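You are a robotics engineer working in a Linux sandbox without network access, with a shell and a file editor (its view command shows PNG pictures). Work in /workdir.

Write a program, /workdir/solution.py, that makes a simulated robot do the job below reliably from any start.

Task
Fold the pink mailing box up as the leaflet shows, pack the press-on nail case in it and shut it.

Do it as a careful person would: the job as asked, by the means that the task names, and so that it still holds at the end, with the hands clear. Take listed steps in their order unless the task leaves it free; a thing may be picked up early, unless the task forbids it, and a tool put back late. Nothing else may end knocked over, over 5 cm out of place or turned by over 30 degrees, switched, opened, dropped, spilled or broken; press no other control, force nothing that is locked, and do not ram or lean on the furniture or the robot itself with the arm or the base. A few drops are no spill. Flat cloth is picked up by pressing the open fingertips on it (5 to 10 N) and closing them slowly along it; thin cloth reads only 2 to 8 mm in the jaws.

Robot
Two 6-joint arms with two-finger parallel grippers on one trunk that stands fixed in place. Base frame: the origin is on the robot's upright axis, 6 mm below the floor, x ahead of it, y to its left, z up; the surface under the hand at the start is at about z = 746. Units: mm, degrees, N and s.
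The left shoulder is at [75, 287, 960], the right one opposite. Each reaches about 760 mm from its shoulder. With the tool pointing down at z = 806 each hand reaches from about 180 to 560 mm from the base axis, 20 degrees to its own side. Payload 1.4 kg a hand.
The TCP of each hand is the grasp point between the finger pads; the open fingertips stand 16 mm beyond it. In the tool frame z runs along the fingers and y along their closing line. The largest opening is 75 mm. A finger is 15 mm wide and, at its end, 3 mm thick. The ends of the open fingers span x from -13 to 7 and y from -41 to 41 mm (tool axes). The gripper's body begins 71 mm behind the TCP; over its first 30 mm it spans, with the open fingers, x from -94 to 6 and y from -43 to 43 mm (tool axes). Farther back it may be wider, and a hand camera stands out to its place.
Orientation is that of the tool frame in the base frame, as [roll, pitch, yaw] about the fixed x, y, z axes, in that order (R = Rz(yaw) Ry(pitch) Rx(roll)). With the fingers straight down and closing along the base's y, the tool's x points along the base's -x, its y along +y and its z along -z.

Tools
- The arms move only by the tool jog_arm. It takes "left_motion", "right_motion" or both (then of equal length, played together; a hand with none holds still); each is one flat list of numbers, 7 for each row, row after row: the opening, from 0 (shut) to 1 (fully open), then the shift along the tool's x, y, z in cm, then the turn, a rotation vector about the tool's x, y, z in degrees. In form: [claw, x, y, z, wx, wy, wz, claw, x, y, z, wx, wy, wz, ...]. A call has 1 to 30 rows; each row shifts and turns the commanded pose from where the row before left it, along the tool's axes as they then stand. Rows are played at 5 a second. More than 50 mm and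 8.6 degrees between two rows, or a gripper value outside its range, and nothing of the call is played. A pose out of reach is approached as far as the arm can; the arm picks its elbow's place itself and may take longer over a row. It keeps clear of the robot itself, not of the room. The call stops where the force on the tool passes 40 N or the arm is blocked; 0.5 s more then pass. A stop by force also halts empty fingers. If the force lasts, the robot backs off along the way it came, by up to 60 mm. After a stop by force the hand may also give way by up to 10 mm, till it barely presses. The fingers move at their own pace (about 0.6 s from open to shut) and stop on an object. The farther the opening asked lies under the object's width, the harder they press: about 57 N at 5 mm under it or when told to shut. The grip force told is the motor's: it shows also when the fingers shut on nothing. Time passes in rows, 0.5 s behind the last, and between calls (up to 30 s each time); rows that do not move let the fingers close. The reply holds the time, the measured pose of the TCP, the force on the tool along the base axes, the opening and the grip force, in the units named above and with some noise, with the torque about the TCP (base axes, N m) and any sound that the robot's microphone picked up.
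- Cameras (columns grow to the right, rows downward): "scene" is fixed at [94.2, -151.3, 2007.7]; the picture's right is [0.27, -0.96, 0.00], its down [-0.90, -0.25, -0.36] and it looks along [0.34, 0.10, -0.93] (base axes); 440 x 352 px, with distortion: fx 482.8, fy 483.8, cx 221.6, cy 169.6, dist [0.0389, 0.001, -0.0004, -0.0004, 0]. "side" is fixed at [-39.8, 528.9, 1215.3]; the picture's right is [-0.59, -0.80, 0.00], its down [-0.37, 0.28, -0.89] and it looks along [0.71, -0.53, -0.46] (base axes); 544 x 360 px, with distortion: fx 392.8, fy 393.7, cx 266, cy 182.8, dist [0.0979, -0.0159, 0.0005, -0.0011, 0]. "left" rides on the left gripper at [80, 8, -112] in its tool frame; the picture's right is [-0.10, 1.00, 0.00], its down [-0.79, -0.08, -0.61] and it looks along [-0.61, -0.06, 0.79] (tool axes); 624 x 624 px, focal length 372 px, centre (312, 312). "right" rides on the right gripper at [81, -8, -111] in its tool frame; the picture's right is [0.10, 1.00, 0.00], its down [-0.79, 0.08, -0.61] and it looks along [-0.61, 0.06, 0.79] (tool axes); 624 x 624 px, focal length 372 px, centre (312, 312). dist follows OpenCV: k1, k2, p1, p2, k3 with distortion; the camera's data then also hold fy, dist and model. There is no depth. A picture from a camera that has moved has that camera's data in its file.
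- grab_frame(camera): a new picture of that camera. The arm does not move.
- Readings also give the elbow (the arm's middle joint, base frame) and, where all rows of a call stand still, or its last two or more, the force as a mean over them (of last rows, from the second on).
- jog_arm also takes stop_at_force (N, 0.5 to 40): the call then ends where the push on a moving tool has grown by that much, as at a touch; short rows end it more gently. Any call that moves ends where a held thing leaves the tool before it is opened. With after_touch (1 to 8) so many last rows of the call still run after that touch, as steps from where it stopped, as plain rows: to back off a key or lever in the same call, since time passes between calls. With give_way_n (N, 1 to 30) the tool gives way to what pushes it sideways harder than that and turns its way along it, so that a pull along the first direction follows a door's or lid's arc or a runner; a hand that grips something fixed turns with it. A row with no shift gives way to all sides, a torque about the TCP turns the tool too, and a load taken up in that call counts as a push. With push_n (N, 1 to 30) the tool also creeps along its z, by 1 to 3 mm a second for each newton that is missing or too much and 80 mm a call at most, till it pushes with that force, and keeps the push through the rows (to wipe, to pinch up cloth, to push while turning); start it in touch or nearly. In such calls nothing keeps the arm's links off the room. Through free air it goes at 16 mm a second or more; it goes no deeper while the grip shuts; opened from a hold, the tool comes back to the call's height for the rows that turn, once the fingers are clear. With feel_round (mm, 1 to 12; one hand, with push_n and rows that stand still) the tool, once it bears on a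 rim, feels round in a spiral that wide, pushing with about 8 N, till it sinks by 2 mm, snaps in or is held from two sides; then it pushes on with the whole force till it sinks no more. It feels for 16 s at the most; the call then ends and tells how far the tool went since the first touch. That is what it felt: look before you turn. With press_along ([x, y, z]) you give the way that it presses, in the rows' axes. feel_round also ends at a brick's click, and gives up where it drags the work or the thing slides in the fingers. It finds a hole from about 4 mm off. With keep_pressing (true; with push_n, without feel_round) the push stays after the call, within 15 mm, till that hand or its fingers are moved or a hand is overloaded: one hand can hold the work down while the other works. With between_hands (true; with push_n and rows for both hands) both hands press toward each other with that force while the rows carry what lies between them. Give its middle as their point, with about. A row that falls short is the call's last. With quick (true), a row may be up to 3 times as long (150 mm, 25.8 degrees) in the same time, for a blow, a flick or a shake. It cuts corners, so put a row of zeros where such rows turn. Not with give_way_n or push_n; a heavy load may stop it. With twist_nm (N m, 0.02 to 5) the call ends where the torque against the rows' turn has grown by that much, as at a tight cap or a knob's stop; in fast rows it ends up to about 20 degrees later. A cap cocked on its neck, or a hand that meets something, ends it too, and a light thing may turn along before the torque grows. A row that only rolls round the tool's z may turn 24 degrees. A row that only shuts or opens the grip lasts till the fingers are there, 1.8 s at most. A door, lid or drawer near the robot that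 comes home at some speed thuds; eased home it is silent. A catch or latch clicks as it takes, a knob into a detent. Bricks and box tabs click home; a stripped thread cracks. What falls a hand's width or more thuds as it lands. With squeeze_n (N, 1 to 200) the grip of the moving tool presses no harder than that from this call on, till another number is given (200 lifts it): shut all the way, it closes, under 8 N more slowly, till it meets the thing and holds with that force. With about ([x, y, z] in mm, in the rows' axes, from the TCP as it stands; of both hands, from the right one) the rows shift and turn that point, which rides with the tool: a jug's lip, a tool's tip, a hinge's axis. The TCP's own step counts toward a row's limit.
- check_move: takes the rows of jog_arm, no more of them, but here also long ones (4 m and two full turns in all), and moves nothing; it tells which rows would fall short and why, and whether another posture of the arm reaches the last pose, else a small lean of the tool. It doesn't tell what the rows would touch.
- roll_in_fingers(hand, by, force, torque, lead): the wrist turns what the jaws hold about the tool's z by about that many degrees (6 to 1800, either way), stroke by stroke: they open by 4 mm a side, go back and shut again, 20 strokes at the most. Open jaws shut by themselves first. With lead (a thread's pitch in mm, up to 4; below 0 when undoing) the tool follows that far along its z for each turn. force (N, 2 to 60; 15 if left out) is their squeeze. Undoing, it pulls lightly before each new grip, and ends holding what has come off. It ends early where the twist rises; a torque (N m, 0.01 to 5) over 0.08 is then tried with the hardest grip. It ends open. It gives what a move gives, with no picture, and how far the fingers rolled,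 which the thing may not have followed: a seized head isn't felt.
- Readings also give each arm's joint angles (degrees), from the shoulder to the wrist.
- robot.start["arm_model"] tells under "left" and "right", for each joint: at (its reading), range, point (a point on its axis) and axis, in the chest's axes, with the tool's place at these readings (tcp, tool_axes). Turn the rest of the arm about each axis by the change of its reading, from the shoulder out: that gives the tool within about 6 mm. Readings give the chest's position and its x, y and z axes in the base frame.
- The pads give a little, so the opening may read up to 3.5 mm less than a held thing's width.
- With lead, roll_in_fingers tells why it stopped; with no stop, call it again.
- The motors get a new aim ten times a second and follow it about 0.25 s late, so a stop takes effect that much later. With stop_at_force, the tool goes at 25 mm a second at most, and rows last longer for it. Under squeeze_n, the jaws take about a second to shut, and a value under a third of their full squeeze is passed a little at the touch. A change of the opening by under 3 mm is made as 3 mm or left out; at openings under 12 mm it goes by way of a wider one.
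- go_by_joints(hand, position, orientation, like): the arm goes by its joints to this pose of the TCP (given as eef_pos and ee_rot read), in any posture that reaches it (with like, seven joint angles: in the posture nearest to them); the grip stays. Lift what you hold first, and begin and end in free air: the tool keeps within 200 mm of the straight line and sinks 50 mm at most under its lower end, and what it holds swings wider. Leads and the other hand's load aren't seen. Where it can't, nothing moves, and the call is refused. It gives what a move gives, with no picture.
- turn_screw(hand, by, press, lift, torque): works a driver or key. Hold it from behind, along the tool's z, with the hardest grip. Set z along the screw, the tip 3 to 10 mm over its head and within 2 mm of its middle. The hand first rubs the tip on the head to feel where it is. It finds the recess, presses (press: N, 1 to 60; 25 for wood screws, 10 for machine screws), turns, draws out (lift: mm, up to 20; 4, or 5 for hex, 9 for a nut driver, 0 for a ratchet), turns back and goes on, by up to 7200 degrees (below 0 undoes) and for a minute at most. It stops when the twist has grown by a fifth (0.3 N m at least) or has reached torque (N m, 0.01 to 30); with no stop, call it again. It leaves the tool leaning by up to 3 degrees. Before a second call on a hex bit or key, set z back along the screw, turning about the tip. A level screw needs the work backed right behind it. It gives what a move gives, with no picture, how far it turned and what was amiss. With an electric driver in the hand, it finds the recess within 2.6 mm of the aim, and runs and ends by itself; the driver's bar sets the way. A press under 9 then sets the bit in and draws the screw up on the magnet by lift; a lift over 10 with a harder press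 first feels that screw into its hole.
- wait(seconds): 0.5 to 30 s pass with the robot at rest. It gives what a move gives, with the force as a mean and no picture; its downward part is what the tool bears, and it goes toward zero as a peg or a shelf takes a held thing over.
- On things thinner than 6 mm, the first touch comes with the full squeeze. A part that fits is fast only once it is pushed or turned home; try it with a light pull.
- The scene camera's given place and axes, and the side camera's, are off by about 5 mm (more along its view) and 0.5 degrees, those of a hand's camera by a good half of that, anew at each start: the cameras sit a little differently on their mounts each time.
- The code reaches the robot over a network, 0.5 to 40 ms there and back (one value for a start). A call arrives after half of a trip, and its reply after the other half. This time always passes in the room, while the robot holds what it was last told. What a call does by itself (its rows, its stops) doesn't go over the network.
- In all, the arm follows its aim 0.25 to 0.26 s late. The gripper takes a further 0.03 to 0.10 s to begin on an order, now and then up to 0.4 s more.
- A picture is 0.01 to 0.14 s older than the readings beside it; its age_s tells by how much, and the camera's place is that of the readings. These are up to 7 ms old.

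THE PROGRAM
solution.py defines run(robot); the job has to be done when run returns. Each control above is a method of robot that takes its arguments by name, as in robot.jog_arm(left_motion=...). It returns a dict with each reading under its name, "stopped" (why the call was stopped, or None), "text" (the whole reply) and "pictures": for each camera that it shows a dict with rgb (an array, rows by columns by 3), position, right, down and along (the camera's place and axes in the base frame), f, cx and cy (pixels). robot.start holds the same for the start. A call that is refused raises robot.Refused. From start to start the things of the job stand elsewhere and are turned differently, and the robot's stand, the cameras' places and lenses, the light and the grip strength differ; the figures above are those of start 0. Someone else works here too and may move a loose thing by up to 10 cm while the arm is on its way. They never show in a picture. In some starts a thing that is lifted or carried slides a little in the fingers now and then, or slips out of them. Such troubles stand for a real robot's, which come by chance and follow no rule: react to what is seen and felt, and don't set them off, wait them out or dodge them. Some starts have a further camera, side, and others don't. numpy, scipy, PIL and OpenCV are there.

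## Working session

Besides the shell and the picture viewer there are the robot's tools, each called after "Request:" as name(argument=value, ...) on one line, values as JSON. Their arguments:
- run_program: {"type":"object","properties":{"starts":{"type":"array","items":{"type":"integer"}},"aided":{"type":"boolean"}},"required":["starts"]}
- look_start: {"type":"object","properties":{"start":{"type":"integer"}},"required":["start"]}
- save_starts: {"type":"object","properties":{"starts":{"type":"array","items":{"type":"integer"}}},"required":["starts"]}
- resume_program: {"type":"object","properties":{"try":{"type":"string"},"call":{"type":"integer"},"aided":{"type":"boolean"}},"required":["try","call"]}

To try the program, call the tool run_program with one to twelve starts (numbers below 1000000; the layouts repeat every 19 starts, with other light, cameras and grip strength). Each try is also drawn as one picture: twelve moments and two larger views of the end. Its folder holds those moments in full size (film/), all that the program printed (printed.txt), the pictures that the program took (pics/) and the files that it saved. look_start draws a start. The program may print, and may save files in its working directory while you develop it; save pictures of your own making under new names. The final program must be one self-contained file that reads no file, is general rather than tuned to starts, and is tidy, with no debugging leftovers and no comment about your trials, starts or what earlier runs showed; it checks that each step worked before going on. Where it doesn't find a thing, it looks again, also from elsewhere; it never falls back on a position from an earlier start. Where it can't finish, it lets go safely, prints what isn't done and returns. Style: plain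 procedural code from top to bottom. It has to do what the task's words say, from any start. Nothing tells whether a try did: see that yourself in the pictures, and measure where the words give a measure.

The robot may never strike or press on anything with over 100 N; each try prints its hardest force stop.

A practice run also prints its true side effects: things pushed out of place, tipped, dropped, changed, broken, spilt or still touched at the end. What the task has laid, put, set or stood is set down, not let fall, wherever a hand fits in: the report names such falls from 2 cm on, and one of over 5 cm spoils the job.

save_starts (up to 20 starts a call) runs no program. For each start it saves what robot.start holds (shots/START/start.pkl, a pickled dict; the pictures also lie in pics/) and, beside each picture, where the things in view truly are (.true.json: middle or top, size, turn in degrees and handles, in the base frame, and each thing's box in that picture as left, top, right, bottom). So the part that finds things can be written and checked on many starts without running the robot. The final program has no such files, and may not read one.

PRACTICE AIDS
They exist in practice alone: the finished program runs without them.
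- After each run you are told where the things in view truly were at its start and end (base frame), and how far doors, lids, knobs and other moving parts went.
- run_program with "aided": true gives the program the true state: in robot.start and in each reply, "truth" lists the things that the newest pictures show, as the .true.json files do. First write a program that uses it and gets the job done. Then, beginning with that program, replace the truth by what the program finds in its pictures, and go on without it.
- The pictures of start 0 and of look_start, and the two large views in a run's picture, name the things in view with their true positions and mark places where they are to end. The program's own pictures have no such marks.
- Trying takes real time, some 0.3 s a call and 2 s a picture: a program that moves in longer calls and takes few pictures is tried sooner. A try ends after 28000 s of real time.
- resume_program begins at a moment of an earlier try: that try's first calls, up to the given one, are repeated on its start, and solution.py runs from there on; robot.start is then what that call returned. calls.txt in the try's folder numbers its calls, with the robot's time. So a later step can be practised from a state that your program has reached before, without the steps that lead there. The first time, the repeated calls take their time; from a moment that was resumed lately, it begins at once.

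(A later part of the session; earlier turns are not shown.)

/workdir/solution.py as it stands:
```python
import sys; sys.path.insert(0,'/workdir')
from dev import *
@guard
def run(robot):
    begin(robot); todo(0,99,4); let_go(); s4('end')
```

```bash
cd /workdir; cp final.py solution.py; cp final.py tmp/final_104.py; sed -n 1,560p final.py
```

```text
"""Fold the pink mailing box, pack the press-on nail case in it and shut the lid.

Units are mm, degrees and N.  The box frame has its origin under the middle of the
box's base, x toward the right side, y toward the lid and z up.
"""
import itertools
import re
from types import SimpleNamespace

import cv2
import numpy as np
from scipy.spatial.transform import Rotation

S = SimpleNamespace()  # all that is known about the robot and the work
LEFT, RIGHT = HANDS = ('left', 'right')
OTHER = {LEFT: RIGHT, RIGHT: LEFT}


class Balked(Exception):
    """A step could not be carried through."""


def need(condition, trouble):
    if not condition:
        raise Balked(trouble)


# ---------------------------------------------------------------- geometry

def vec(*values):
    return np.array(values, float)


def sin(a):
    return np.sin(np.radians(a))


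def cos(a):
    return np.cos(np.radians(a))


def atan2(y, x):
    return np.degrees(np.arctan2(y, x))


def wrap(a, period=360):
    return (a + period / 2) % period - period / 2


def norm(v):
    return np.linalg.norm(v, axis=-1)


def rx(a):
    return np.array([[1, 0, 0], [0, cos(a), -sin(a)], [0, sin(a), cos(a)]])


def ry(a):
    return np.array([[cos(a), 0, sin(a)], [0, 1, 0], [-sin(a), 0, cos(a)]])


def rz(a):
    return np.array([[cos(a), -sin(a), 0], [sin(a), cos(a), 0], [0, 0, 1]])


def rotation(turn):
    return Rotation.from_rotvec(np.radians(turn)).as_matrix()


def turn_of(R):
    return np.degrees(Rotation.from_matrix(R).as_rotvec())


def block(xs, ys, zs):
    return np.array([(x, y, z) for x in xs for y in ys for z in zs], float)


UP = vec(0, 0, 1)
ZERO = vec(0, 0, 0)
TIP = vec(0, 0, 16)  # between the fingertips, in the tool frame
DOWN = np.diag([-1., 1, -1])


def lean(out, a, fan=0, flip=1):
    """Tool closing along heading out, its body leant by a against out and by fan across it."""
    return rz(out) @ ry(-a) @ rx(fan) @ rz(90 * flip) @ DOWN


def stick(yaw, tilt=21):
    """Tool tilted toward its camera; at 21 degrees the tapered fingers stand upright."""
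    return rz(yaw) @ ry(tilt) @ rz(180) @ DOWN


# ---------------------------------------------------------------- the arms

SIDE = {LEFT: 1, RIGHT: -1}
LOW = vec(-148, -88, 2, -88, 2, -118)
HIGH = vec(173, 118, 175, 88, 178, 118)
PARKED = vec(0, 0, 95, 80, 90, 0)
STIFFNESS = vec(80, 80, 80, 10, 10, 10)  # N m a radian
STICTION = vec(.27, .85, .7, .55, .38, .42)  # degrees by which a joint trails its aim
MOST_STRAIN = vec(2.5, 3, 3, 8, 8, 3)  # degrees by which a joint may be aimed beyond its goal for an unknown load
FLANGE = np.array([[0, 0, 1], [0, 1, 0], [-1, 0, 0.]])
WRIST = vec(-44, 0, -166.3)
HAND_CORNERS = np.array([TIP, [92, 0, -128], [-90, 0, -80], [-45, 60, -90], [-45, -60, -90], WRIST])
CORNER_RADII = vec(6, 24, 6, 6, 6, 34)
PLATE_X, PLATE_Z = 162, 862  # front and top of the plate that bears the arms


def chain(hand, q):
    """TCP, tool axes, and a point and an axis for each joint."""
    s = SIDE[hand]
    A = rz(-s * q[0])
    p1 = vec(60, 300 * s, 960)
    p2 = p1 + A @ [20, 0, 0]
    p3 = p2 + A @ ry(q[1]) @ [0, 0, 264]
    p4 = p3 + A @ ry(q[1] + q[2] - 90) @ [245, 0, 60]
    B = A @ ry(q[1] + q[2] + q[3] - 90)
    p5 = p4 + B @ [74, 0, 0]
    R = B @ rz(s * (q[4] - 90)) @ rx(-s * q[5]) @ FLANGE
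    axes = [[0, 0, -s], A[:, 1], A[:, 1], A[:, 1], s * B[:, 2], -s * R[:, 2]]
    return p5 - R @ WRIST, R, np.array([p1, p2, p3, p4, p5, p5]), np.array(axes)


def solve(hand, p, R):
    """Joint readings that truly bring the TCP to (p, R), and the margin (below 0: out of reach)."""
    s = SIDE[hand]
    error = S.x[ARM[hand]]
    W = p + R @ (WRIST - error[TOOL]) - error[MOUNT] - [60, 300 * s, 960]
    swing = atan2(W[..., 1], W[..., 0])
    M = R @ FLANGE.T
    c, n = cos(swing)[..., None], sin(swing)[..., None]
    M0, M1 = c * M[..., 0, :] + n * M[..., 1, :], c * M[..., 1, :] - n * M[..., 0, :]
    pitch = atan2(-M[..., 2, 0], M0[..., 0])
    yaw = np.degrees(np.arcsin(np.clip(M1[..., 0], -1, 1)))
    roll = atan2(-M1[..., 2], M1[..., 1])
    r, z = np.hypot(W[..., 0], W[..., 1]) - 20 - 74 * cos(pitch), W[..., 2] + 74 * sin(pitch)
    span, upper, fore = np.hypot(r, z), 264, 252.24
    elbow = np.degrees(np.arccos(np.clip((span ** 2 - upper ** 2 - fore ** 2) / (2 * upper * fore), -1, 1)))
    lift = atan2(r, z) - atan2(fore * sin(elbow), upper + fore * cos(elbow))
    q = np.stack([-s * swing, lift, elbow + 13.76, pitch - lift - elbow + 76.24, s * yaw + 90, -s * roll], -1)
    q = q - error[OFFSET] - sag(q) @ error[SAG]
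    gap = off_plate(p[..., None, :] + HAND_CORNERS @ np.swapaxes(R, -1, -2), CORNER_RADII) - 12
    return q, np.minimum(np.minimum(q - LOW, HIGH - q).min(-1), np.minimum((upper + fore - span) / 2, gap / 3))


def off_plate(middles, radii):
    return (middles[..., 0] - PLATE_X + .6 * (middles[..., 2] - PLATE_Z).clip(0) - radii).min(-1)


def sag(q):
    """How far the hand's weight bends each of the three pitching joints, up to a factor each."""
    wrist = 130 * sin(q[..., 1] + q[..., 2] + q[..., 3])
    elbow = wrist + 252 * sin(q[..., 1] + q[..., 2] - 13.76)
    levers = np.stack([(elbow + 264 * sin(q[..., 1])) / 300, elbow / 300, wrist / 100], -1)
    return np.eye(6, 3, -1) * levers[..., None, :]


def balls(hand, q, opening):
    """Middles and radii of balls that stand for the hand, its camera, the wrist and the forearm."""
    p, R, (_, _, elbow, bend, wrist, _), axes = chain(hand, q)
    on_hand = [(-44, 0, -95, 28), (*WRIST, 34), (92, 0, -128, 24), (45, 0, -125, 10)]
    for y in (1, -1):
        on_hand += [(0, y * opening / 2, 8, 6), (-18, y * (opening / 2 + 4), -25, 10),
                    (-5, y * 48, -68, 8), (-48, y * 48, -62, 8), (-88, y * 48, -68, 12)]
    on_hand, out = np.array(on_hand), 70 * SIDE[hand] * axes[4]
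    on_arm = [wrist + out, (wrist + bend) / 2 + out, bend, (2 * bend + elbow) / 3]
    return np.r_[p + on_hand[:, :3] @ R.T, on_arm], np.r_[on_hand[:, 3], 34, 30, 51, 35]


def clearance(a, b):
    return (norm(a[0][:, None] - b[0]) - a[1][:, None] - b[1]).min()


def true_pose(hand, q):
    error = S.x[ARM[hand]]
    p, R = chain(hand, q + error[OFFSET] + sag(q) @ error[SAG])[:2]
    return p + R @ error[TOOL] + error[MOUNT], R


def read_pose(hand):
    R = Rotation.from_euler('xyz', S.reply[hand + '_ee_rot'], degrees=True).as_matrix()
    return vec(*S.reply[hand + '_eef_pos']), R


def joints(hand):
    return np.delete(vec(*S.reply[hand + '_joint angles']), 2)


def width(hand):
    return S.reply[hand + '_gripper_width']


# ---------------------------------------------------------------- the estimate
# One Kalman filter (S.x, S.cov) holds the errors of both arms and the pose of the box.

OFFSET, MOUNT, TOOL, CAMERA, SAG = slice(0, 6), slice(6, 9), slice(9, 12), slice(12, 15), slice(15, 18)
ARM = {LEFT: slice(0, 18), RIGHT: slice(18, 36)}
BOX = slice(36, 40)  # x, y, z, yaw
ARM_MEAN = np.r_[np.zeros(15), .5, .3, .8]
ARM_SPREAD = np.r_[1, 1, 1, 2.2, 2.5, 2.5, [4.5] * 3, [2] * 3, [.35] * 3, [.3] * 3]


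def box():
    return S.x[BOX][:3].copy(), rz(S.x[BOX][3])


def loosen(mm, deg):
    """The box may have slid by about this much."""
    S.cov[BOX, BOX] += np.diag(vec(mm, mm, 0, deg) ** 2)


def apparent_motion(hand):
    """How the box seems to shift and turn in a hand's camera: per entry of S.x, and by chance."""
    q = joints(hand)
    p, R, points, axes = chain(hand, q)
    o = box()[0]

    def about(axes, points):
        return np.r_[np.radians(np.cross(axes, o - points)).T, axes.T]

    by_joints, by_camera, by_shift = about(axes, points), about(R.T, p + R @ TIP), np.eye(6, 3)
    G = np.zeros((6, len(S.x)))
    G[:, ARM[hand]] = -np.c_[by_joints, by_shift, by_shift @ R, by_camera, by_joints @ sag(q)]
    G[:, BOX] = np.eye(6)[:, [0, 1, 2, 5]]
    chance = np.c_[.8 * by_shift, .25 * by_camera]
    return G, chance @ chance.T


# ---------------------------------------------------------------- the card

def mirrored(outline):
    return [(-x, y) for x, y in outline[::-1]]


def whole(half):
    return half + mirrored(half)


CARD = 3.0  # thickness
# name: parent, a point on the crease, the crease's axis, outline in the flat blank
PANELS = {
    'base': (None, None, None, whole([(86.5, -69), (86.5, 69)])),
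    'front': ('base', (0, -69), (-1, 0), whole([(87.5, -112), (87.5, -69)])),
    'top': ('front', (0, -112), (-1, 0), whole([(84, -119), (84, -112)])),
    'inner': ('top', (0, -119), (-1, 0),
              whole([(29, -160), (31, -163), (64, -163), (66, -160), (81, -160), (83, -119)])),
    'back': ('base', (0, 69), (1, 0), whole([(86.5, 69), (86.5, 112)])),
    'lid': ('back', (0, 112), (1, 0), whole([(82.5, 112), (82.5, 240)])),
    'flap': ('lid', (0, 240), (1, 0), whole([(76.5, 240), (65.5, 275)])),
}
for sign, end, shape in ((1, 'R', list), (-1, 'L', mirrored)):
    PANELS['side' + end] = ('base', (sign * 86.5, 0), (0, -sign),
                            shape([(86.5, -65.7), (129.2, -65.7), (129.2, 65.7), (86.5, 65.7)]))
    PANELS['fear' + end] = ('side' + end, (0, -65.7), (-1, 0),
                            shape([(89, -65.7), (89, -122), (117, -122), (127, -101.5), (127, -65.7)]))
    PANELS['bear' + end] = ('side' + end, (0, 65.7), (1, 0),
                            shape([(89, 65.7), (127, 65.7), (127, 97), (117, 116.3), (89, 116.3)]))
    PANELS['wing' + end] = ('lid', (sign * 82, 0), (0, -sign),
                            shape([(82.5, 118), (90.5, 120), (98, 126.3), (106, 136.5), (116.3, 155.5),
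                                   (116.3, 219.7), (82.5, 233.3)]))
NAMES = list(PANELS)
SLOT = [(30, -64.2), (30, -60.5), (64.6, -60.5), (64.6, -64.2)]


def panel_edges():
    """Panel and end points of every edge, and whether it lies on a crease."""
    edges = []
    for name, outline in [(n, PANELS[n][3]) for n in NAMES] + [('base', SLOT), ('base', mirrored(SLOT))]:
        creases = [(p, axis) for n, (parent, p, axis, _) in PANELS.items() if parent and name in (n, parent)]
        for ends in np.array(list(zip(outline, outline[1:] + outline[:1])), float):
            creased = any(np.abs((ends - p) @ axis[::-1]).max() < 1 for p, axis in creases)
            edges.append((NAMES.index(name), *ends, creased))
    return edges


def edge_samples():
    """Rows of panel, x, y, outward normal and whether on a crease, every 3 mm along the edges."""
    rows = []
    for k, a, b, creased in EDGES:
        count = max(1, int(norm(b - a) / (6 if creased else 3)))
        along = (b - a) / norm(b - a)
        rows += [(k, *(a + (b - a) * (i + .5) / count), along[1], -along[0], creased) for i in range(count)]
    return np.array(rows)


EDGES = panel_edges()
SAMPLES = edge_samples()


def frames(angles, o=ZERO, B=np.eye(3)):
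    """Rotations and shifts that take each panel from the flat blank to where it stands."""
    Rs, ts = [B], [o]
    for name in NAMES[1:]:
        parent, p, axis, _ = PANELS[name]
        k, p = NAMES.index(parent), vec(*p, CARD / 2)
        Q = rx(axis[0] * angles[name]) if axis[0] else ry(axis[1] * angles[name])
        ts.append(ts[k] + Rs[k] @ (p - Q @ p))
        Rs.append(Rs[k] @ Q)
    return np.array(Rs), np.array(ts)


def place(F, k, points):
    return (F[0][k] @ points[..., None])[..., 0] + F[1][k]


def on_panel(name, point, **angles):
    """Where a point of the flat blank now is in the box frame, or would be at these angles."""
    return place(frames({**S.angle, **angles}), NAMES.index(name), vec(*point))


# ---------------------------------------------------------------- cameras

# Weights on log colours, all blind to shade: pink is about zero on wood and greys, warm is high on wood
PINK, WARM, VIOLET = np.float32([[1, -2.3, 1.3], [1, 0, -1], [-.5, -.5, 1]])


def project(cam, P):
    d = P - cam['position']
    z = np.maximum(d @ cam['along'], 1)
    x, y = d @ cam['right'] / z, d @ cam['down'] / z
    stretch = distortion(cam, x * x + y * y)
    return np.stack([x * stretch * cam['f'] + cam['cx'], y * stretch * cam.get('fy', cam['f']) + cam['cy']], -1)


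def distortion(cam, r2):
    return 1 + cam['dist'][0] * r2 + cam['dist'][1] * r2 * r2 if 'dist' in cam else 1


def sample(image, uv):
    uv = (uv - .5).astype(np.float32)
    return cv2.remap(image, uv[..., 0], uv[..., 1], cv2.INTER_LINEAR, borderMode=cv2.BORDER_REPLICATE)


def log_colours(cam):
    return np.log(cv2.GaussianBlur(cam['rgb'].astype(np.float32), (0, 0), .7) + 12)


def camera_shift(cam, p, R, opening):
    """How far a hand's camera sits from its given place, from the outline of the fingertips."""
    light = log_colours(cam).mean(-1)
    slopes, offsets = [], []
    for s in (1, -1):
        corners = ((6, 5.2, 0), (6, 2.5, 16), (6, 0, 16), (-6, 0, 16), (-24, 0, -3.6))
        corners = p + np.array([(x, s * (opening / 2 + .7 + t), z) for x, t, z in corners]) @ R.T
        U = project(cam, corners)
        uv, across = [], []
        for a, b, count in zip(U, U[1:], (10, 6, 12, 10)):
            uv += [a + (b - a) * (i + .5) / count for i in range(count)]
            across += [(b - a)[::-1] * [1, -1] / norm(b - a)] * count
        uv, across = np.array(uv), np.array(across) * np.sign(-across[12][1])
        best = np.zeros(2)
        for span, step, gap, contrast in ((28, 1, 2, .6), (1.5, .125, 1, 2)):
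            steps = np.arange(-span, span + .01, step)
            tries = best + np.stack(np.meshgrid(steps, steps), -1).reshape(-1, 1, 2)
            edge = sample(light, uv + tries + gap * across) - sample(light, uv + tries - gap * across)
            score = np.tanh(edge / contrast).mean(1)
            if gap > 1 and score.max() < .6:
                return None
            best = tries[score.argmax(), 0]
        slopes += list((project(cam, corners[1] - R.T) - project(cam, corners[1])).T)
        offsets += list(best)
    shift = np.linalg.lstsq(np.array(slopes), np.array(offsets), rcond=None)[0]
    return shift if np.abs(np.array(slopes) @ shift - offsets).max() < 1.5 else None


def picture(name):
    """A new picture; a hand's camera is put where it truly is."""
    shot = S.robot.grab_frame(camera=name)['pictures'][name]
    cam = {key: np.array(value) if isinstance(value, (list, tuple)) else value for key, value in shot.items()}
    if name in HANDS:
        p, R = read_pose(name)
        shifts = S.shifts[name]
        if width(name) > 40 and len(shifts) < 5:
            shift = camera_shift(cam, p, R, width(name))
            if shift is not None:
                shifts.append(shift)
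        local = R.T @ (cam['position'] - p) + (np.median(shifts, 0) if shifts else 0)
        p, Q = true_pose(name, joints(name))
        mount = Q @ rotation(S.x[ARM[name]][CAMERA])
        cam['position'] = p + Q @ TIP + mount @ (local - TIP)
        for key in ('right', 'down', 'along'):
            cam[key] = mount @ R.T @ cam[key]
    return cam


def hand_hulls(hand):
    """Convex pieces of a hand, in the base frame."""
    rings = (((-6, 6), 2.5, 16), ((-28, 6), 7, -8), ((-65, 6), 23, -46), ((-94, 7), 24, -52), ((-94, 7), 24, -71))
    hulls = [block((-94, 8), (-45, 45), (-66, -95)), block((-80, -8), (-36, 36), (-95, -200))]
    for s in (1, -1):
        finger = [block(xs, s * (width(hand) / 2 + vec(0, thick)), [z]) for xs, thick, z in rings]
        hulls += [np.r_[a, b] for a, b in zip(finger, finger[1:])]
    p, R = true_pose(hand, joints(hand))
    return [p + hull @ R.T for hull in hulls]


def covered(cam, hulls, grow):
    mask = np.zeros(cam['rgb'].shape[:2], np.uint8)
    for hull in hulls:
        hull = hull[(hull - cam['position']) @ cam['along'] > 5]
        if len(hull) > 2:
            cv2.fillConvexPoly(mask, cv2.convexHull(project(cam, hull).clip(-3000, 3000).astype(np.int32)), 1)
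    return cv2.dilate(mask, np.ones((2 * grow + 1,) * 2, np.uint8)).astype(np.float32)


def render(cam, F):
    """Where the camera should see pink (the panels' faces, not their cut edges or the slots), and how far off."""
    eye, (rows, cols) = cam['position'], cam['rgb'].shape[:2]
    faces = [(0, np.c_[slot, [CARD + .2] * 4], 0) for slot in (SLOT, mirrored(SLOT))]
    for k, name in enumerate(NAMES):
        outline = PANELS[name][3]
        near = CARD * (F[0][k][:, 2] @ (eye - F[1][k]) > CARD / 2)
        faces.append((k, np.c_[outline, [near] * len(outline)], 1))
    for k, a, b, creased in EDGES:
        if ((F[0][k].T @ (eye - F[1][k]))[:2] - a) @ [b[1] - a[1], a[0] - b[0]] > 0:
            faces.append((k, np.c_[[a, b, b, a], [0, 0, CARD, CARD]], creased))
    pink, nearness = np.zeros((rows, cols), np.float32), np.zeros((rows, cols), np.float32)
    for k, corners, colour in faces:
        P = place(F, k, corners)
        normal = np.cross(P[1] - P[0], P[2] - P[0])
        plane = np.array([cam['right'], cam['down'], cam['along']]) @ normal / (normal @ (P[0] - eye) + 1e-9)
        depth, kept = (P - eye) @ cam['along'] - 20, []
        for i in range(len(P)):
            if depth[i - 1] * depth[i] < 0:
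                kept.append(P[i] + (P[i - 1] - P[i]) * depth[i] / (depth[i] - depth[i - 1]))
            if depth[i] > 0:
                kept.append(P[i])
        if len(kept) < 3:
            continue
        inside = np.zeros((rows, cols), np.uint8)
        cv2.fillPoly(inside, [np.rint((project(cam, np.array(kept)) - .5) * 8).astype(np.int32)], 1, shift=3)
        x, y, w, h = cv2.boundingRect(inside)
        v, u = np.ogrid[y:y + h, x:x + w]
        here = plane[0] * (u - cam['cx']) / cam['f'] + plane[1] * (v - cam['cy']) / cam['f'] + plane[2]
        here = here.clip(1 / (depth.max() + 20), 1 / (max(depth.min(), 0) + 20))
        shows = (inside[y:y + h, x:x + w] > 0) & (here > nearness[y:y + h, x:x + w])
        pink[y:y + h, x:x + w][shows] = colour
        nearness[y:y + h, x:x + w][shows] = here[shows]
    return pink, 1 / nearness.clip(1e-4)


def expected_edges(cam, F, hidden):
    """Points where a pink face ends in the picture: panel, place on it, pixel, way out, and if pink lies behind."""
    k, out = SAMPLES[:, 0].astype(int), np.c_[SAMPLES[:, 3:5], np.zeros(len(SAMPLES))]
    eye = ((cam['position'] - F[1])[:, None] @ F[0])[k, 0]
    near = np.c_[SAMPLES[:, 1:3], CARD * (eye[:, 2] > CARD / 2)]
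    far = near * [1, 1, -1] + CARD * UP
    shows, creased = ((eye - near) * out).sum(1) > 0, SAMPLES[:, 5] > 0
    out, cut = out + (far - near) * shows[:, None], shows & ~creased
    near[shows & creased] = far[shows & creased]
    k, points, out = np.r_[k, k[cut]], np.r_[near, far[cut]], np.r_[out, -out[cut]]
    uv = project(cam, place(F, k, points))
    across = (project(cam, place(F, k, points + np.cross(UP, out))) - uv)[:, ::-1] * [1, -1]
    outward = project(cam, place(F, k, points + out)) - uv
    across *= (np.sign((across * outward).sum(1)) / (norm(across) + 1e-9))[:, None]
    both = uv[:, None] + vec(-3, 3)[:, None] * across[:, None]
    pink, depth = (sample(image, both) for image in render(cam, F))
    depth -= ((place(F, k, points) - cam['position']) @ cam['along'])[:, None]
    over_pink = (pink[:, 1] > .7) & (np.abs(depth[:, 0]) < 6) & (depth[:, 1] > 15)
    keep = ((pink[:, 0] > .7) & ((pink[:, 1] < .3) | over_pink) & (sample(hidden, both).max(1) == 0)
            & (uv > 5).all(1) & (uv < vec(*hidden.shape[::-1]) - 5).all(1))
    return k[keep], points[keep], uv[keep], across[keep], over_pink[keep]


def fit_outline(cam, hidden, angles, free, prior, x, unsure):
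    """Shift, turn and change of the free creases that best lay the card's edges on the picture.

    The search starts at x and ranges widely over the entries that are marked as unsure.
    """
    colours, (o, B), weight = log_colours(cam), box(), np.linalg.inv(prior)
    random = np.random.default_rng(0)

    def pose(x):
        moved = {name: angles[name] + change for name, change in zip(free, x[6:])}
        return frames({**angles, **moved}, o + x[:3], rotation(x[3:6]) @ B)

    for reach in (70, 25, 8, 4, 3):  # pixels searched on either side of each point
        k, points, uv, across, over_pink = expected_edges(cam, pose(x), hidden)
        if len(k) < 12:
            return None
        steps = np.arange(-reach - 1, reach + 2.)
        lines = uv[:, None] + np.arange(-reach - 3, reach + 4.)[:, None] * across[:, None]
        c = sample(colours, lines)
        c = (c[:, :-4] + c[:, 1:-3] - c[:, 3:-1] - c[:, 4:]) / 2
        drop = np.where(over_pink[:, None], .35 * np.abs(c.mean(-1)), c @ PINK) * (sample(hidden, lines)[:, 2:-2] == 0)
        J = np.array([((project(cam, place(pose(x + .01 * e), k, points)) - uv) * across).sum(1) / .01
                      for e in np.eye(len(x))]).T
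        each = np.arange(len(k))
        if reach > 10:  # a random search that narrows down
            strength = np.clip((drop - .04) / .12, 0, 1).astype(np.float32)
            tries = random.multivariate_normal(0 * x, prior * (reach / 70) ** 2, 3000) * unsure
            for blur in (6, 4, 3, 2, 1.5):
                field = cv2.dilate(strength, np.ones((1, 2 * int(blur / 2) + 1), np.uint8))
                field = cv2.GaussianBlur(field, (0, 1), blur / 2, sigmaY=.01)
                field[:, [0, -1]] = 0
                score = field[each, (np.rint(tries @ J.T).astype(int) + reach + 1).clip(0, 2 * reach + 2)].sum(1)
                best = tries[np.argsort(1.5 * ((x + tries) @ weight * (x + tries)).sum(1) - score)[:40]]
                spread = np.linalg.inv(J.T @ J * len(x) / len(J) / blur ** 2 + 4 * weight)
                tries = np.r_[best, np.repeat(best, 35, 0) + random.multivariate_normal(0 * x, spread, 1400)]
            x = x + best[0]
            continue
        i = (np.minimum(drop, .3) * (1 - .5 * (steps / reach) ** 2) + .05 * drop)[:, 1:-1].argmax(1) + 1
        before, peak, after = drop[each, i - 1], drop[each, i], drop[each, i + 1]
        found = steps[i] + np.clip(.5 * (before - after) / np.minimum(before - 2 * peak + after, -1e-6), -.5, .5)
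        trust, change = np.clip((peak - .04) / .1, 0, 1), 0 * x
        for scale in reach / vec(2, 3, 4, 5):
            w = .2 * trust / (1 + ((J @ change - found) / max(scale, .8)) ** 2) ** 2 / max(1, reach / 4) ** 2
            cov = np.linalg.inv(J.T @ (J * w[:, None]) + weight)
            change = cov @ (J.T @ (w * found) - weight @ x)
        x = x + change
    good = (np.abs(J @ change - found) < 2) & (trust > .3)
    hits, misses = (len(np.unique(uv[some] // 5, axis=0)) for some in (good, ~good))
    return SimpleNamespace(x=x, cov=cov, share=good[good | ~over_pink].mean(), count=good.sum(),
                           score=hits - misses - x[:6] @ weight[:6, :6] @ x[:6],
                           angles={name: angles[name] + change for name, change in zip(free, x[6:])})


def look(hand):
    """Update the estimate from a hand's camera.  Each of S.guesses names creases that may have moved."""
    cam, guesses = picture(hand), S.guesses
    hidden = covered(cam, hand_hulls(LEFT) + hand_hulls(RIGHT) + S.cargo, 5)
    G, chance = apparent_motion(hand)
    free = [name for name in NAMES[1:]
            if name in guesses[0] or S.angle[name] > 5 or 'ear' in name and S.angle[PANELS[name][0]] > 55]
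    guessed = np.array([False] * 6 + [name in guesses[0] for name in free])
    prior = np.diag(np.where(guessed, 8, 2.5) ** 2)

    def best_fit(*start):
        fits = [fit_outline(cam, hidden, {**S.angle, **guess}, free, prior, *start) for guess in guesses]
        return max(filter(None, fits), key=lambda fit: fit.score, default=None)

    for slide in (0, 15):
        loosen(slide, slide / 3)
        prior[:6, :6] = seen = G @ S.cov @ G.T + chance
        fit = best_fit(np.zeros(len(prior)), 1)
        if fit and guessed.any():
            fit = best_fit(fit.x * ~guessed, guessed)
        if fit and fit.share > .68:
            break
    if fit is None or fit.share < .5 or fit.count < 20:
        return False
    gain = S.cov @ G.T @ np.linalg.inv(seen)
    S.x = S.x + gain @ fit.x[:6]
    S.cov = S.cov - gain @ (seen - fit.cov[:6, :6]) @ gain.T
    S.cov[ARM[hand], ARM[hand]] += np.diag((.02 * ARM_SPREAD) ** 2)
    S.angle.update(fit.angles)
    S.guesses, S.doubts = [{}], guesses if guesses[0] else S.doubts
    S.looks[hand] += 1
    return True


# ---------------------------------------------------------------- searching the table

WORKSPACE = vec(480, 30), 480  # middle and half width of the part of the table that the hands get to
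HOME = vec(410, 50, 15)  # x, y and yaw of the box at which both hands reach all its parts
CASE = vec(112, 54, 22)
NO_EDGES = (vec(1, 0), 0), (vec(-1, 0), -700)
```

```bash
cd /workdir; sed -n 561,1120p final.py
```

```text
def top_view(cam, height, middle, half, mm):
    """A level grid (columns along x, rows along y) with its colours and where it is in view."""
    steps = np.arange(-half, half + .1, mm)
    P = np.stack(np.meshgrid(middle[0] + steps, middle[1] + steps, box()[0][2] + height), -1)[:, :, 0]
    uv = project(cam, P)
    seen = ((uv > 2) & (uv < vec(*cam['rgb'].shape[1::-1]) - 2)).all(-1) & (norm(P[..., :2]) < 860)
    seen &= sample(covered(cam, hand_hulls(LEFT) + hand_hulls(RIGHT), 3), uv) == 0
    return P, sample(log_colours(cam), uv), seen


def panel_hulls(F):
    return [place(F, k, np.array([(*corner, CARD / 2) for corner in PANELS[name][3]])) for k, name in enumerate(NAMES)]


def find_box(cam):
    """Lay the card's silhouette, as it is folded now, on the pink in a picture taken from afar."""
    P, colours, seen = top_view(cam, 0, *WORKSPACE, 4)
    if seen.sum() < 1000:
        return False
    pink = colours @ PINK - np.percentile(log_colours(cam) @ PINK, 70)
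    card = np.float32((np.interp(pink, (0, .2, .55, .75), (0, 1, 1, 0)) - .5) * seen)
    sight, found = box()[0] - cam['position'], []
    turns = np.arange(-180, 180, 2) if S.angle['front'] < 45 else np.arange(-70, 71, 2)
    for yaw, guess in itertools.product(S.x[BOX][3] + turns, S.guesses):
        shape = np.zeros((151, 151), np.float32)
        for hull in panel_hulls(frames({**S.angle, **guess}, ZERO, rz(yaw))):
            flat = (hull - hull[:, 2:] * sight / sight[2])[:, :2]
            cv2.fillPoly(shape, [np.rint(2 * flat + 600).astype(np.int32)], 1, shift=3)
        _, match, _, (u, v) = cv2.minMaxLoc(cv2.filter2D(card, -1, shape, borderType=cv2.BORDER_CONSTANT))
        found.append((match, match / shape.sum(), *P[v, u, :2], yaw))
    _, score, x, y, yaw = max(found)
    if score < .1:
        return False
    S.x[BOX] = x, y, S.x[BOX][2], yaw
    loosen(15, 3)
    return True


def find_case(cam, middle, half):
    """Middle and heading of the case: a band of red nails with a violet one near each end, on a pale card."""
    P, colours, seen = top_view(cam, 13, middle, half, 2)
    layers, size = np.dstack([(colours @ PINK).clip(-.3, 1.2), colours @ WARM, colours @ VIOLET, seen]), len(P)

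    def best_at(yaw):
        turn = cv2.getRotationMatrix2D((size // 2, size // 2), float(yaw), 1)
        turned = cv2.blur(cv2.warpAffine(layers, turn, (size, size)), (3, 7))
        pink, warm, violet, shown = cv2.split(cv2.blur(turned, (15, 1)))
        most_violet = cv2.dilate(turned[..., 2], np.ones((1, 9)))

        def part(layer, x, y):
            return np.roll(layer, (-y // 2, -x // 2), (0, 1))

        band = {x: (part(pink, x, 2) + part(pink, x, 10)) / 2 + part(shown, x, 6) - 1 for x in (-32, 0, 32)}
        contrasts = [band[x] - part(pink, x, y) for x in band for y in (-14, 26)]
        contrasts += [band[x] - part(pink, 2 * x, 6) + .1 for x in (-32, 32)]
        hues = [part(warm, x, -36) - part(warm, x, -16) + .2 for x in (-36, 36)]
        plain = np.maximum(part(violet, 0, 6), part(violet, 0, -14))
        hues += [part(most_violet, -36, 6) + part(most_violet, 36, 6) - 2 * plain - .1]
        contrasts += list(np.minimum(hues, .6))
        _, score, _, uv = cv2.minMaxLoc(np.minimum(2 * np.min(contrasts, 0), .4) + np.mean(contrasts, 0))
        return (score, *(P[0, 0, :2] + 2 * cv2.invertAffineTransform(turn) @ [*uv, 1]), yaw)

    rough = max(map(best_at, range(0, 360, 10)))[-1]
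    score, *pose = max(map(best_at, range(rough - 6, rough + 7)))
    blurred = cam['position'][2] - box()[0][2] > 600
    return vec(*pose) if score > (.6 if blurred else .74) else None


def find_edges(cam):
    """The table's front edge and the foot of what stands behind the card, as (inward normal, offset)."""
    P, colours, seen = top_view(cam, 0, HOME[:2], 420, 4)
    card = panel_hulls(frames(S.angle, *box()))
    corners = np.concatenate(card)[:, :2]
    seen &= sample(covered(cam, card, 7), project(cam, P)) == 0
    seen &= cv2.erode(colours[..., 0], np.ones((5, 5))) > np.median(colours[seen][:, 0]) - .7
    seen &= P[..., 0] > PLATE_X + 68
    slopes = np.stack(np.gradient(np.dstack([colours @ WARM, colours @ PINK, colours.mean(-1)]), axis=(1, 0)), -1)[seen]
    slopes = slopes / np.maximum(norm(slopes), .08)[..., None]

    def sharpest(headings, strength, inside):
        found = []
        for heading in headings:
            normal = vec(cos(heading), sin(heading))
            start = (inside @ normal).min() + 20
            row = ((start - P[seen][:, :2] @ normal) / 4).astype(int).clip(0, 90)
            sums = np.array([np.convolve(np.bincount(row, s, 91)[1:-1], (-1, -1, 0, 1, 2, 1, 0, -1, -1), 'same')
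                             for s in (slopes @ normal).T])
            step = strength(sums.T)
            found.append((step.max(), heading, start - 4 * step.argmax() - 6))
        _, heading, offset = max(found)
        return heading, (vec(cos(heading), sin(heading)), offset)

    heading, back = sharpest(range(115, 246), lambda sums: sums[:, 0], corners)
    nearest = HOME[:2] + back[0] * (400 + back[1] - HOME[:2] @ back[0])
    return sharpest(range(heading - 202, heading - 157), norm, np.r_[corners, [nearest]])[1], back


# ---------------------------------------------------------------- moving
# Moves are queued as joint positions.  S.q is where the joints are meant to come to rest; the aim
# that is sent lies beyond it, by the joints' stiction and by their give under the wanted force.

def drop_moves():
    for hand in HANDS:
        S.q[hand], S.heading[hand], S.force[hand], S.strain[hand] = joints(hand), 0, ZERO, 0
        S.last[hand], S.queue = (S.q[hand], S.opening[hand]), []


def reset_aims():
    """Make each arm's aim its present pose, so that the next rows start from a known one."""
    for hand in HANDS:
        S.aim[hand] = read_pose(hand)
        try:
            S.reply = S.robot.go_by_joints(hand=hand, position=S.reply[hand + '_eef_pos'],
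                                           orientation=S.reply[hand + '_ee_rot'], like=S.reply[hand + '_joint angles'])
        except S.robot.Refused:
            pass


def between(a, b, point, count):
    """Poses from a to b along which a point of the tool goes straight."""
    start, end, turn = a[0] + a[1] @ point, b[0] + b[1] @ point, turn_of(a[1].T @ b[1])
    turned = [(t, a[1] @ rotation(turn * t)) for t in np.arange(1, count + 1) / count]
    return [(start + (end - start) * t - R @ point, R) for t, R in turned]


def rows_needed(a, b, point, mm, deg):
    return int(max(norm(b[0] - a[0] + (b[1] - a[1]) @ point) / mm, norm(turn_of(a[1].T @ b[1])) / deg)) + 1


def play(hand, squeeze=None):
    """Send the queued rows.  Card that springs from the fingers ends a call, but not the move."""
    queued, S.queue = S.queue, []
    options = {'squeeze_n': squeeze} if squeeze else {}
    while queued:
        rows, sent = [], []
        while queued and len(rows) < 30:
            (p0, R0), pose = S.aim[hand], chain(hand, queued[0][0])[:2]
            count = rows_needed(S.aim[hand], pose, ZERO, 48, 8.3)
            S.aim[hand] = p, R = between(S.aim[hand], pose, ZERO, count)[0]
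            rows.append([np.clip(queued[0][1] / 75, 0, 1), *(R0.T @ (p - p0) / 10), *turn_of(R0.T @ R)])
            sent.append(queued)
            queued = queued[count == 1:]
        S.reply = S.robot.jog_arm(**{hand + '_motion': np.ravel(rows).tolist()}, **options)
        S.clicked = S.clicked or 'click' in str(S.reply.get('heard'))
        trouble = S.reply['stopped'] or ''.join(S.reply[key] for key in S.reply if 'out of reach' in key)
        if trouble:
            reset_aims()
            sprung = re.search(r'row (\d+).*left the tool', trouble)
            if not sprung or S.carrier:
                drop_moves()
                raise Balked(f'{hand} hand, {trouble}')
            S.queue = [S.last[OTHER[hand]]]
            play(OTHER[hand])
            queued = sent[int(sprung[1]) - 1]


def queue(hand, q, force=ZERO, point=TIP, strain=0):
    p, R, points, axes = chain(hand, q)
    S.heading[hand] = np.clip(S.heading[hand] + (q - S.q[hand]) / .15, -1, 1)
    S.q[hand], S.force[hand], S.strain[hand] = q, force, strain
    give = np.degrees(np.cross(axes, (p + R @ point - points) / 1000) @ force / STIFFNESS)
    S.last[hand] = (q + STICTION * S.heading[hand] + give + strain).clip(LOW, HIGH), S.opening[hand]
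    S.queue.append(S.last[hand])


def path(hand, p=None, R=None, opening=None, force=ZERO, point=TIP, mm=30, deg=7, rows=None, wait=0, strain=0):
    """Queue a straight move of a point of the tool; p, R and force are in the box frame."""
    (o, B), start, still = box(), true_pose(hand, S.q[hand]), p is None and R is None
    R = start[1] if R is None else B @ R
    end = (start[0] + start[1] @ point if p is None else o + B @ p) - R @ point, R
    if opening is not None:
        S.opening[hand] = opening
    poses = between(start, end, point, rows or rows_needed(start, end, point, mm, deg))
    force_before, strain_before = S.force[hand], S.strain[hand]
    for i, pose in enumerate(poses + poses[-1:] * wait):
        q = S.q[hand] if still else solve(hand, *pose)[0].clip(LOW, HIGH)
        t = min(1, (i + 1) / len(poses))
        queue(hand, q, (1 - t) * force_before + t * B @ force, point, (1 - t) * strain_before + t * strain)


def go(hand, *args, squeeze=None, **options):
    path(hand, *args, **options)
    return play(hand, squeeze)


def at(hand, point=TIP):
    """Where a point of the tool is now, in the box frame."""
    (o, B), (p, R) = box(), true_pose(hand, joints(hand))
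    return B.T @ (p + R @ point - o)


def land(hand, p, force, point=TIP):
    """Come down gently on a surface and then press on it."""
    path(hand, p + 2 * UP, point=point, mm=12, wait=2)
    path(hand, p - UP, force=force / 7, point=point, rows=3)
    go(hand, p - UP, force=force, point=point, rows=3)


def steer(hand, p, R, point=TIP):
    """A short move against springy card: each joint's strain grows with what it fell short last time."""
    strain = S.strain[hand] + .7 * (S.q[hand] - joints(hand))
    go(hand, p, R, point=point, rows=3, strain=strain.clip(-MOST_STRAIN, MOST_STRAIN))


def swing(*stations):
    """Joint positions, row by row, from the first station through the others."""
    return [q for a, b in zip(stations, stations[1:]) for q in np.linspace(a, b, int(np.abs(b - a).max() / 6) + 2)[1:]]


def column(hand, q):
    """Joint positions from q straight up to the travelling height."""
    steps = [q]
    while len(steps) < 14:
        p, R = true_pose(hand, steps[-1])
        if (p + R @ TIP - box()[0])[2] > S.height:
            break
        q, margin = solve(hand, p + 25 * UP, R)
        steps.append(q if margin > 2 else steps[-1] - [0, 4, 0, 0, 0, 0])
    return steps


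def room(hand, q):
    """The least gap between this arm and the other one, their plate or what leans back behind the card."""
    other, (normal, offset) = OTHER[hand], S.edges[1]
    middles, radii = arm = balls(hand, q, S.opening[hand])
    behind = middles[:, :2] @ normal - offset + .35 * (middles[:, 2] - box()[0][2]) - radii
    return min(clearance(arm, balls(other, joints(other), width(other))), off_plate(*arm) + 8, behind.min())


def posture(hand, p, R, point=TIP):
    o, B = box()
    return solve(hand, o + B @ (p - R @ point), B @ R)


def travel(hand, p, R, opening, point=TIP):
    """Go over the top to a pose in the box frame, by a detour to the side if the other arm is in the way."""
    up, down = column(hand, S.q[hand]), column(hand, posture(hand, p, R, point)[0].clip(LOW, HIGH))[::-1]
    for q in up[1:]:
        queue(hand, q)
    S.opening[hand] = opening
    routes = [swing(up[-1], up[-1] - aside, down[0] - aside, down[0]) for aside in np.outer((0, 10, 20), np.eye(6)[0])]
    for q in max(routes, key=lambda route: min(25, *(room(hand, q) for q in route))) + swing(*down):
        queue(hand, q)
    play(hand, 30)


def hover(hand, p, R, opening, point=TIP):
    """Go to a pose over the box and check from there where the box is."""
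    travel(hand, p, R, opening, point)
    need(look(hand), 'the box is not where it was')
    if norm(at(hand, point) - p) > 12:
        go(hand, p, R, point=point)
        need(look(hand), 'the box is not where it was')


def park(hand):
    if np.abs(S.q[hand] - PARKED).max() > 3:
        for q in swing(*column(hand, S.q[hand]), PARKED):
            queue(hand, q)
        play(hand)


def rate(ways, o, B):
    """How well each way (hand, choice, cost, fingertip poses) is reached with its frame at (o, B)."""
    scores = []
    for hand, _, cost, poses in ways:
        P, Rs = np.array([p - R @ TIP for p, R in poses]), np.array([R for _, R in poses])
        margin = solve(hand, o[..., None, :] + P @ np.swapaxes(B, -1, -2), B[..., None, :, :] @ Rs)[1].min(-1)
        scores.append(np.minimum(margin, 12) + margin / 20 + 3 * np.minimum(margin - 3, 0) - cost)
    return np.array(scores)


def best_way(ways):
    """The hand and choice that are best for reach and leave room to the other arm."""
    tight = [min(15, *(room(hand, posture(hand, *pose)[0]) for pose in poses)) - 15 for hand, _, _, poses in ways]
    scores = rate(ways, *box()) + np.array(tight) / 2
    return ways[scores.argmax()][:2]


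def lone_way(ways):
    """The best way for a job of one hand; the other one is put aside."""
    hand = ways[rate(ways, *box()).argmax()][0]
    park(OTHER[hand])
    return best_way([way for way in ways if way[0] == hand])


# ---------------------------------------------------------------- finding and shifting the work

MIDDLE = vec(0, 56, 0)  # of the flat blank
OUTLINE = whole([(64, -163), (127, -115), (127, 110), (116, 220), (65, 275)])
OVER_TRAY, OVER_LID = 120, 210  # travelling heights
FRONT_VIEW = vec(-45, -110, 105), lean(-90, -55, 10)


def frame_of(pose):
    return vec(*pose[:2], box()[0][2]), rz(pose[2])


def seen_from_box(pose, p, R=DOWN):
    """A tool pose that is given in the frame of a thing at (x, y, yaw), in the box frame."""
    (o, B), (origin, axes) = box(), frame_of(pose)
    return B.T @ (origin + axes @ p - o), B.T @ axes @ R


def views(hand, targets, count):
    """Poses, as unlike each other as may be, from which a hand's camera looks down on the targets."""
    poses = [(target - R @ vec(0, 0, 88), R) for target in targets
             for R in (rz(yaw) @ ry(tilt) @ rx(fan) @ DOWN
                       for yaw in range(0, 360, 30) for tilt in (-20, 15) for fan in (-25, 0, 25))]
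    poses = [(p, R, q) for p, R in poses for q, margin in [posture(hand, p, R)]
             if margin > 8 and all(room(hand, above) > 25 for above in column(hand, q))]
    chosen = sorted(poses, key=lambda pose: norm((pose[2] - PARKED)[4:]) + 60 * pose[1][2, 0])[:1]
    while poses and len(chosen) < count:
        chosen.append(max(poses, key=lambda pose: min(norm((pose[2] - q) * [1, 1, 1, 1, 1, .5]) for _, _, q in chosen)))
    return [pose[:2] for pose in chosen]


def pictures_of_table():
    """The scene camera's picture with the arms aside, then the hand cameras' from here and there."""
    for hand in HANDS:
        park(hand)
    yield picture('scene')
    for hand in (RIGHT, LEFT):
        for x, y in ((380, 250), (520, 250), (500, 60), (350, 60)):
            p, R = seen_from_box((x, y * SIDE[hand], 0), 200 * UP, stick(180, (x - 420) / 6))
            if room(hand, posture(hand, p, R)[0]) > 25:
                travel(hand, p, R, 75)
                yield picture(hand)
        park(hand)


def locate_box():
    """Find the box afresh: first from afar, then from near."""
    for cam in pictures_of_table():
        if find_box(cam):
            if S.edges is NO_EDGES:
                S.edges = find_edges(cam)
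            lid_up = S.height == OVER_LID
            hand = RIGHT if lid_up or box()[0][1] < 0 else LEFT
            park(OTHER[hand])
            for p, R in [FRONT_VIEW] if lid_up else views(hand, [ZERO, MIDDLE, 2 * MIDDLE], 2):
                travel(hand, p, R, 75)
                if look(hand):
                    return True
    return False


def survey(hand):
    """Look the blank over from several sides, which shows the arm's errors."""
    if S.looks[hand] >= 5:
        return True
    park(OTHER[hand])
    seen = []
    for p, R in views(hand, block([0], (-60, 60, 160), [0]), 5):
        travel(hand, p, R, 75)
        seen.append(look(hand))
    return sum(seen) >= len(seen) - 1


def fitted(pose, support, extent):
    """The pose, shifted a little if need be to keep `support` on the table and `extent` off what stands behind."""
    shifts = block(range(-40, 41, 4), range(-80, 81, 4), [0])
    cost = ((shifts / [30, 70, 1]) ** 2).sum(1)
    for (normal, offset), points in zip(S.edges, (support, extent)):
        gap = (pose + shifts)[:, :2] @ normal + (np.array(points) @ rz(pose[2])[:2, :2].T @ normal).min() - offset
        cost += ((30 - gap).clip(0) / 15) ** 2
    return pose + shifts[cost.argmin()]


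# ---------------------------------------------------------------- folding

# Panels that are raised from the table: a point on the crease, heading of the free edge, width
FLAPS = {'sideL': ((-86.5, 0), 180, 43), 'sideR': ((86.5, 0), 0, 43), 'inner': ((0, -119), -90, 41),
         'wingL': ((-82, 190), 180, 34), 'wingR': ((82, 190), 0, 34), 'flap': ((0, 240), 90, 35)}
FANS = (0, 10, -10, 20, -20, 30, -30)
PIN = vec(0, 0, -22)  # the force that holds the card on the table


def springback(angle):
    """Where a crease comes to rest after it was bent this far."""
    return max(0, .6 * angle - 9)


def fold_ways(name):
    p, out, _ = FLAPS[name]
    return [(hand, (fan, flip), abs(fan) / 6, [(vec(*p, CARD), lean(out, a, fan, flip)) for a in (-4, 20, 42)])
            for hand in HANDS for fan in FANS for flip in (1, -1)]


def fold(name, goal, most):
    """Bend a flap over to `most`, and then farther if need be, until it stands at `goal` by itself.

    One fingertip pins the card inside the crease; the other takes the flap's edge and rocks up with it.
    """
    hand, (fan, flip) = lone_way(fold_ways(name))
    p, out, span = FLAPS[name]
    crease, outward = vec(*p, CARD), vec(cos(out), sin(out), 0)
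    upright = lean(out, 0, fan, flip)

    def tool(a):
        return lean(out, a, fan, flip)

    def toe(opening):
        return vec(-6 * np.sign(upright[2, 0]) * bool(fan), -np.sign(upright[:, 1] @ outward) * opening / 2, 16)

    def pin(inside, opening):
        nonlocal drift
        for _ in range(2):
            spot = crease - (inside + drift) * outward
            path(hand, spot + 50 * UP, upright, opening, point=toe(opening), mm=15, wait=2)
            land(hand, spot, PIN, toe(opening))
            miss = (at(hand, toe(opening)) - crease) @ outward + inside
            drift = np.clip(drift + .8 * miss, -10, 10)
            if abs(miss) < 3:
                break
        return at(hand, toe(width(hand)))

    def rock(a, expected, opening, squeeze=None, wait=0):
        p = vec(*pinned[:2], at(hand, toe(width(hand)))[2])
        go(hand, p, tool(a), opening, PIN, toe(expected), deg=3, wait=wait, squeeze=squeeze)
        return width(hand)

    def release(R, opening):
        p = at(hand, toe(width(hand)))
        path(hand, p, R, None, -4 * UP, toe(width(hand)), rows=3)
        path(hand, p, None, opening, -3 * UP, toe(opening), rows=3, wait=2)
        play(hand)

    def outer_load():
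        lever = read_pose(hand)[1] @ toe(width(hand)) / 1000
        torque = S.reply[hand + '_torque'] - np.cross(lever, S.reply[hand + '_wrist_force'])
        return torque @ box()[1] @ np.cross(outward, UP) * 1000 / width(hand)

    hover(hand, crease + 55 * UP, upright, 75)
    margin, drift = 1, 0
    for _ in range(8):
        angle = S.angle[name]
        if angle >= goal:
            break
        S.guesses = [{name: guess} for guess in np.linspace(angle, springback(105 if angle < 35 else most), 3)]
        if angle < 35:  # pinch the flap from crease to edge and rock it up
            gap, a = span * cos(angle) + 1, 0
            pinned = pin(margin, gap + 8 + max(margin, 0))
            while angle < 8 and a > -8 and outer_load() < 4:
                a -= 1 if a else 2
                rock(a, width(hand), None)
            gripped = rock(a, rock(a, gap, 0, 7, 3), 0, 14, 3)
            if angle < 8:
                margin = np.clip(gap - gripped - (pinned - crease) @ outward, -2, 6)
            if rock(15, gripped - 1, 0) > gap - 11:
                rock(42, width(hand) - 2, 0)
            release(None, span + 13)
        else:  # pin farther in and close the fingers, which lays the flap over
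            inside = min(span + 10 if most > 165 else 36, 69 - span * cos(angle))
            pinned = pin(inside, 75)
            gap = inside + span * cos(angle)
            for a in [a for a in (-1, 8, 16, 24, 35) if a < most - 95]:
                gap = rock(a, gap - 4, inside * cos(a) - 3, 8, 3 if a < 0 else 1)
            radius = min(span - 6, inside * sin(35) + 2)
            for bend in np.arange(most, 127, -14)[::-1]:
                reach = vec(inside + radius * cos(bend) + 1.5 * sin(bend), radius * sin(bend) - 1.5 * cos(bend) - 1.5)
                rock(min(35, atan2(reach[1], reach[0])), norm(reach), norm(reach) - 2, 11, 2)
            release(tool(30), 75)
            most = min(178, most + 8)
        path(hand, at(hand) + 35 * UP)
        go(hand, crease + 55 * UP, upright, 75)
        loosen(5, 2)
        need(look(hand), 'the box is not where it was')
    return S.angle[name] >= goal


def longest_way(ways, stations):
    """The hand and choice that follow a thing through most of these poses, and through how many."""
    scores = np.minimum.accumulate(rate(ways, *map(np.array, zip(*map(frame_of, stations)))), 1)
    best = ((scores > -2).sum(1) + scores.clip(-2).mean(1) / 20 + scores[:, 0] / 1000).argmax()
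    return *ways[best][:2], (scores[best] > -2).sum()


def handle_ways(angles):
    """Pinches by which the box can be drawn along: on the raised flaps, or on the front wall once the lid is up."""
    handles = []
    for name, ((x, y), out, _) in FLAPS.items():
        if angles.get(name, 0) > 35 and name != 'inner':
            p, a = on_panel(name, (x + 17 * cos(out), y + 17 * sin(out), CARD / 2), **angles), angles[name] - 91
            handles += [(p, out, tilt, (tilt - a) / 5 + 5 * (y > 0)) for tilt in (a, max(-1, a))]
    if S.angle['back'] > 15:
        handles = [(vec(0, -65.5, 22), -90, 0, 0)]
    return [(hand, (p, R), cost + abs(fan) / 6, [(p, R)]) for p, out, a, cost in handles
            for hand in HANDS for fan in FANS for flip in (1, -1) for R in [lean(out, a, fan, flip)]]


def raise_handle():
    """Fold up the flap that is best reached where the blank lies; a side, if it can be."""
    def merit(name):
        reach = min(rate(fold_ways(name), *box()).max(), rate(handle_ways({name: 42}), *box()).max() + 6)
        return reach - {'s': 0, 'f': 9, 'w': 15}[name[0]]

    flat = [name for name in FLAPS if name != 'inner' and S.angle[name] < 40]
    return bool(flat) and fold(max(flat, key=merit), 40, 115)


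def bring_box(pose, support, extent=OUTLINE):
    """Slide the box to where the next step is best done."""
    goal = fitted(pose, support, extent)
    for tolerance in range(15, 32, 2):
        start = S.x[BOX][[0, 1, 3]]
        turn = wrap(goal[2] - start[2])
        if max(norm(seen_from_box(goal, end)[0] - end) for end in block([0], (-120, 200), [0])) < tolerance:
            return
        a, b = (pose + rz(pose[2]) @ MIDDLE for pose in (start, vec(*goal[:2], start[2] + turn)))
        middles = np.linspace(a, b, int(max(abs(turn) / 4, norm((b - a)[:2]) / 12)) + 2)[1:-1]
        stations = [start, *(fitted(m - rz(m[2]) @ MIDDLE, [(0, 0), (0, 170)], OUTLINE) for m in middles), goal]
        ways = handle_ways(S.angle)
        if not ways or longest_way(ways, stations)[2] < 2:
            need(raise_handle(), 'there is nothing to draw the box by')
            continue
        hand, (p, R), count = longest_way(ways, stations)
        park(OTHER[hand])
        hover(hand, p + 55 * UP, R, 50)
        if norm(S.x[BOX][:2] - start[:2]) > 25:
            continue
        off_table = vec(*p[:2], max(p[2], 7 + 25 * abs(R[2, 1])))
        path(hand, off_table, mm=14)
        go(hand, p, opening=0, rows=3, wait=2, squeeze=25)
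        for station in stations[1:count]:
            S.x[BOX][[0, 1, 3]] = station
            path(hand, p, R, rows=1)
        go(hand, p, R, wait=2)
        path(hand, opening=20, wait=1)
        path(hand, off_table, opening=50, rows=2, wait=1)
        go(hand, p + 55 * UP)
        loosen(5, 2 + abs(turn) / 30)
        need(look(hand), 'the box is not where it was')
    raise Balked('the box does not slide')


def stick_ways(end, p, yaws):
    """Ways to a point with upright fingers: for the left hand at the box's back end, for the right one at its front."""
    return [(LEFT if end > 0 else RIGHT, R, .3 * i + abs(tilt - 21) / 5, [(vec(*p), R)])
            for i, yaw in enumerate(yaws) for tilt in (21, 30) for R in [stick(end * yaw, tilt)]]


def hold_down(end):
    """Press a hand's fingertips on one end of the card and keep them there."""
    p = vec(4, end * 102, CARD)
    hand, R = lone_way(stick_ways(end, p, (90, 120, 150, 180)))
    hover(hand, p + 55 * UP, R, 75)
    land(hand, p, PIN)
    go(hand, at(hand), force=PIN, rows=1)
    return hand


def ear(side, end):
    return ('bear' if end > 0 else 'fear') + ('R' if side > 0 else 'L')


# The sweeping fingertip's way round the back right corner: x, y, turn and lean of the tool, opening, push, rows
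SWEEP = ((126, 101, 35, 0, 0, (0, 0), 4), (102, 101, 35, 8, 0, (0, 0), 2), (76, 100, 35, 15, 0, (1.5, 0), 3),
         (71, 95, 32, 15, 14, (1.5, 1), 1), (67, 89, 26, 12, 28, (1, 1.5), 1), (65, 82, 19, 8, 42, (.5, 2), 1),
         (64, 75, 12, 4, 56, (0, 2), 1), (63, 62, 0, 0, 60, (0, 2), 2), (62, 45, 0, 0, 60, (-1, 2), 3),
```

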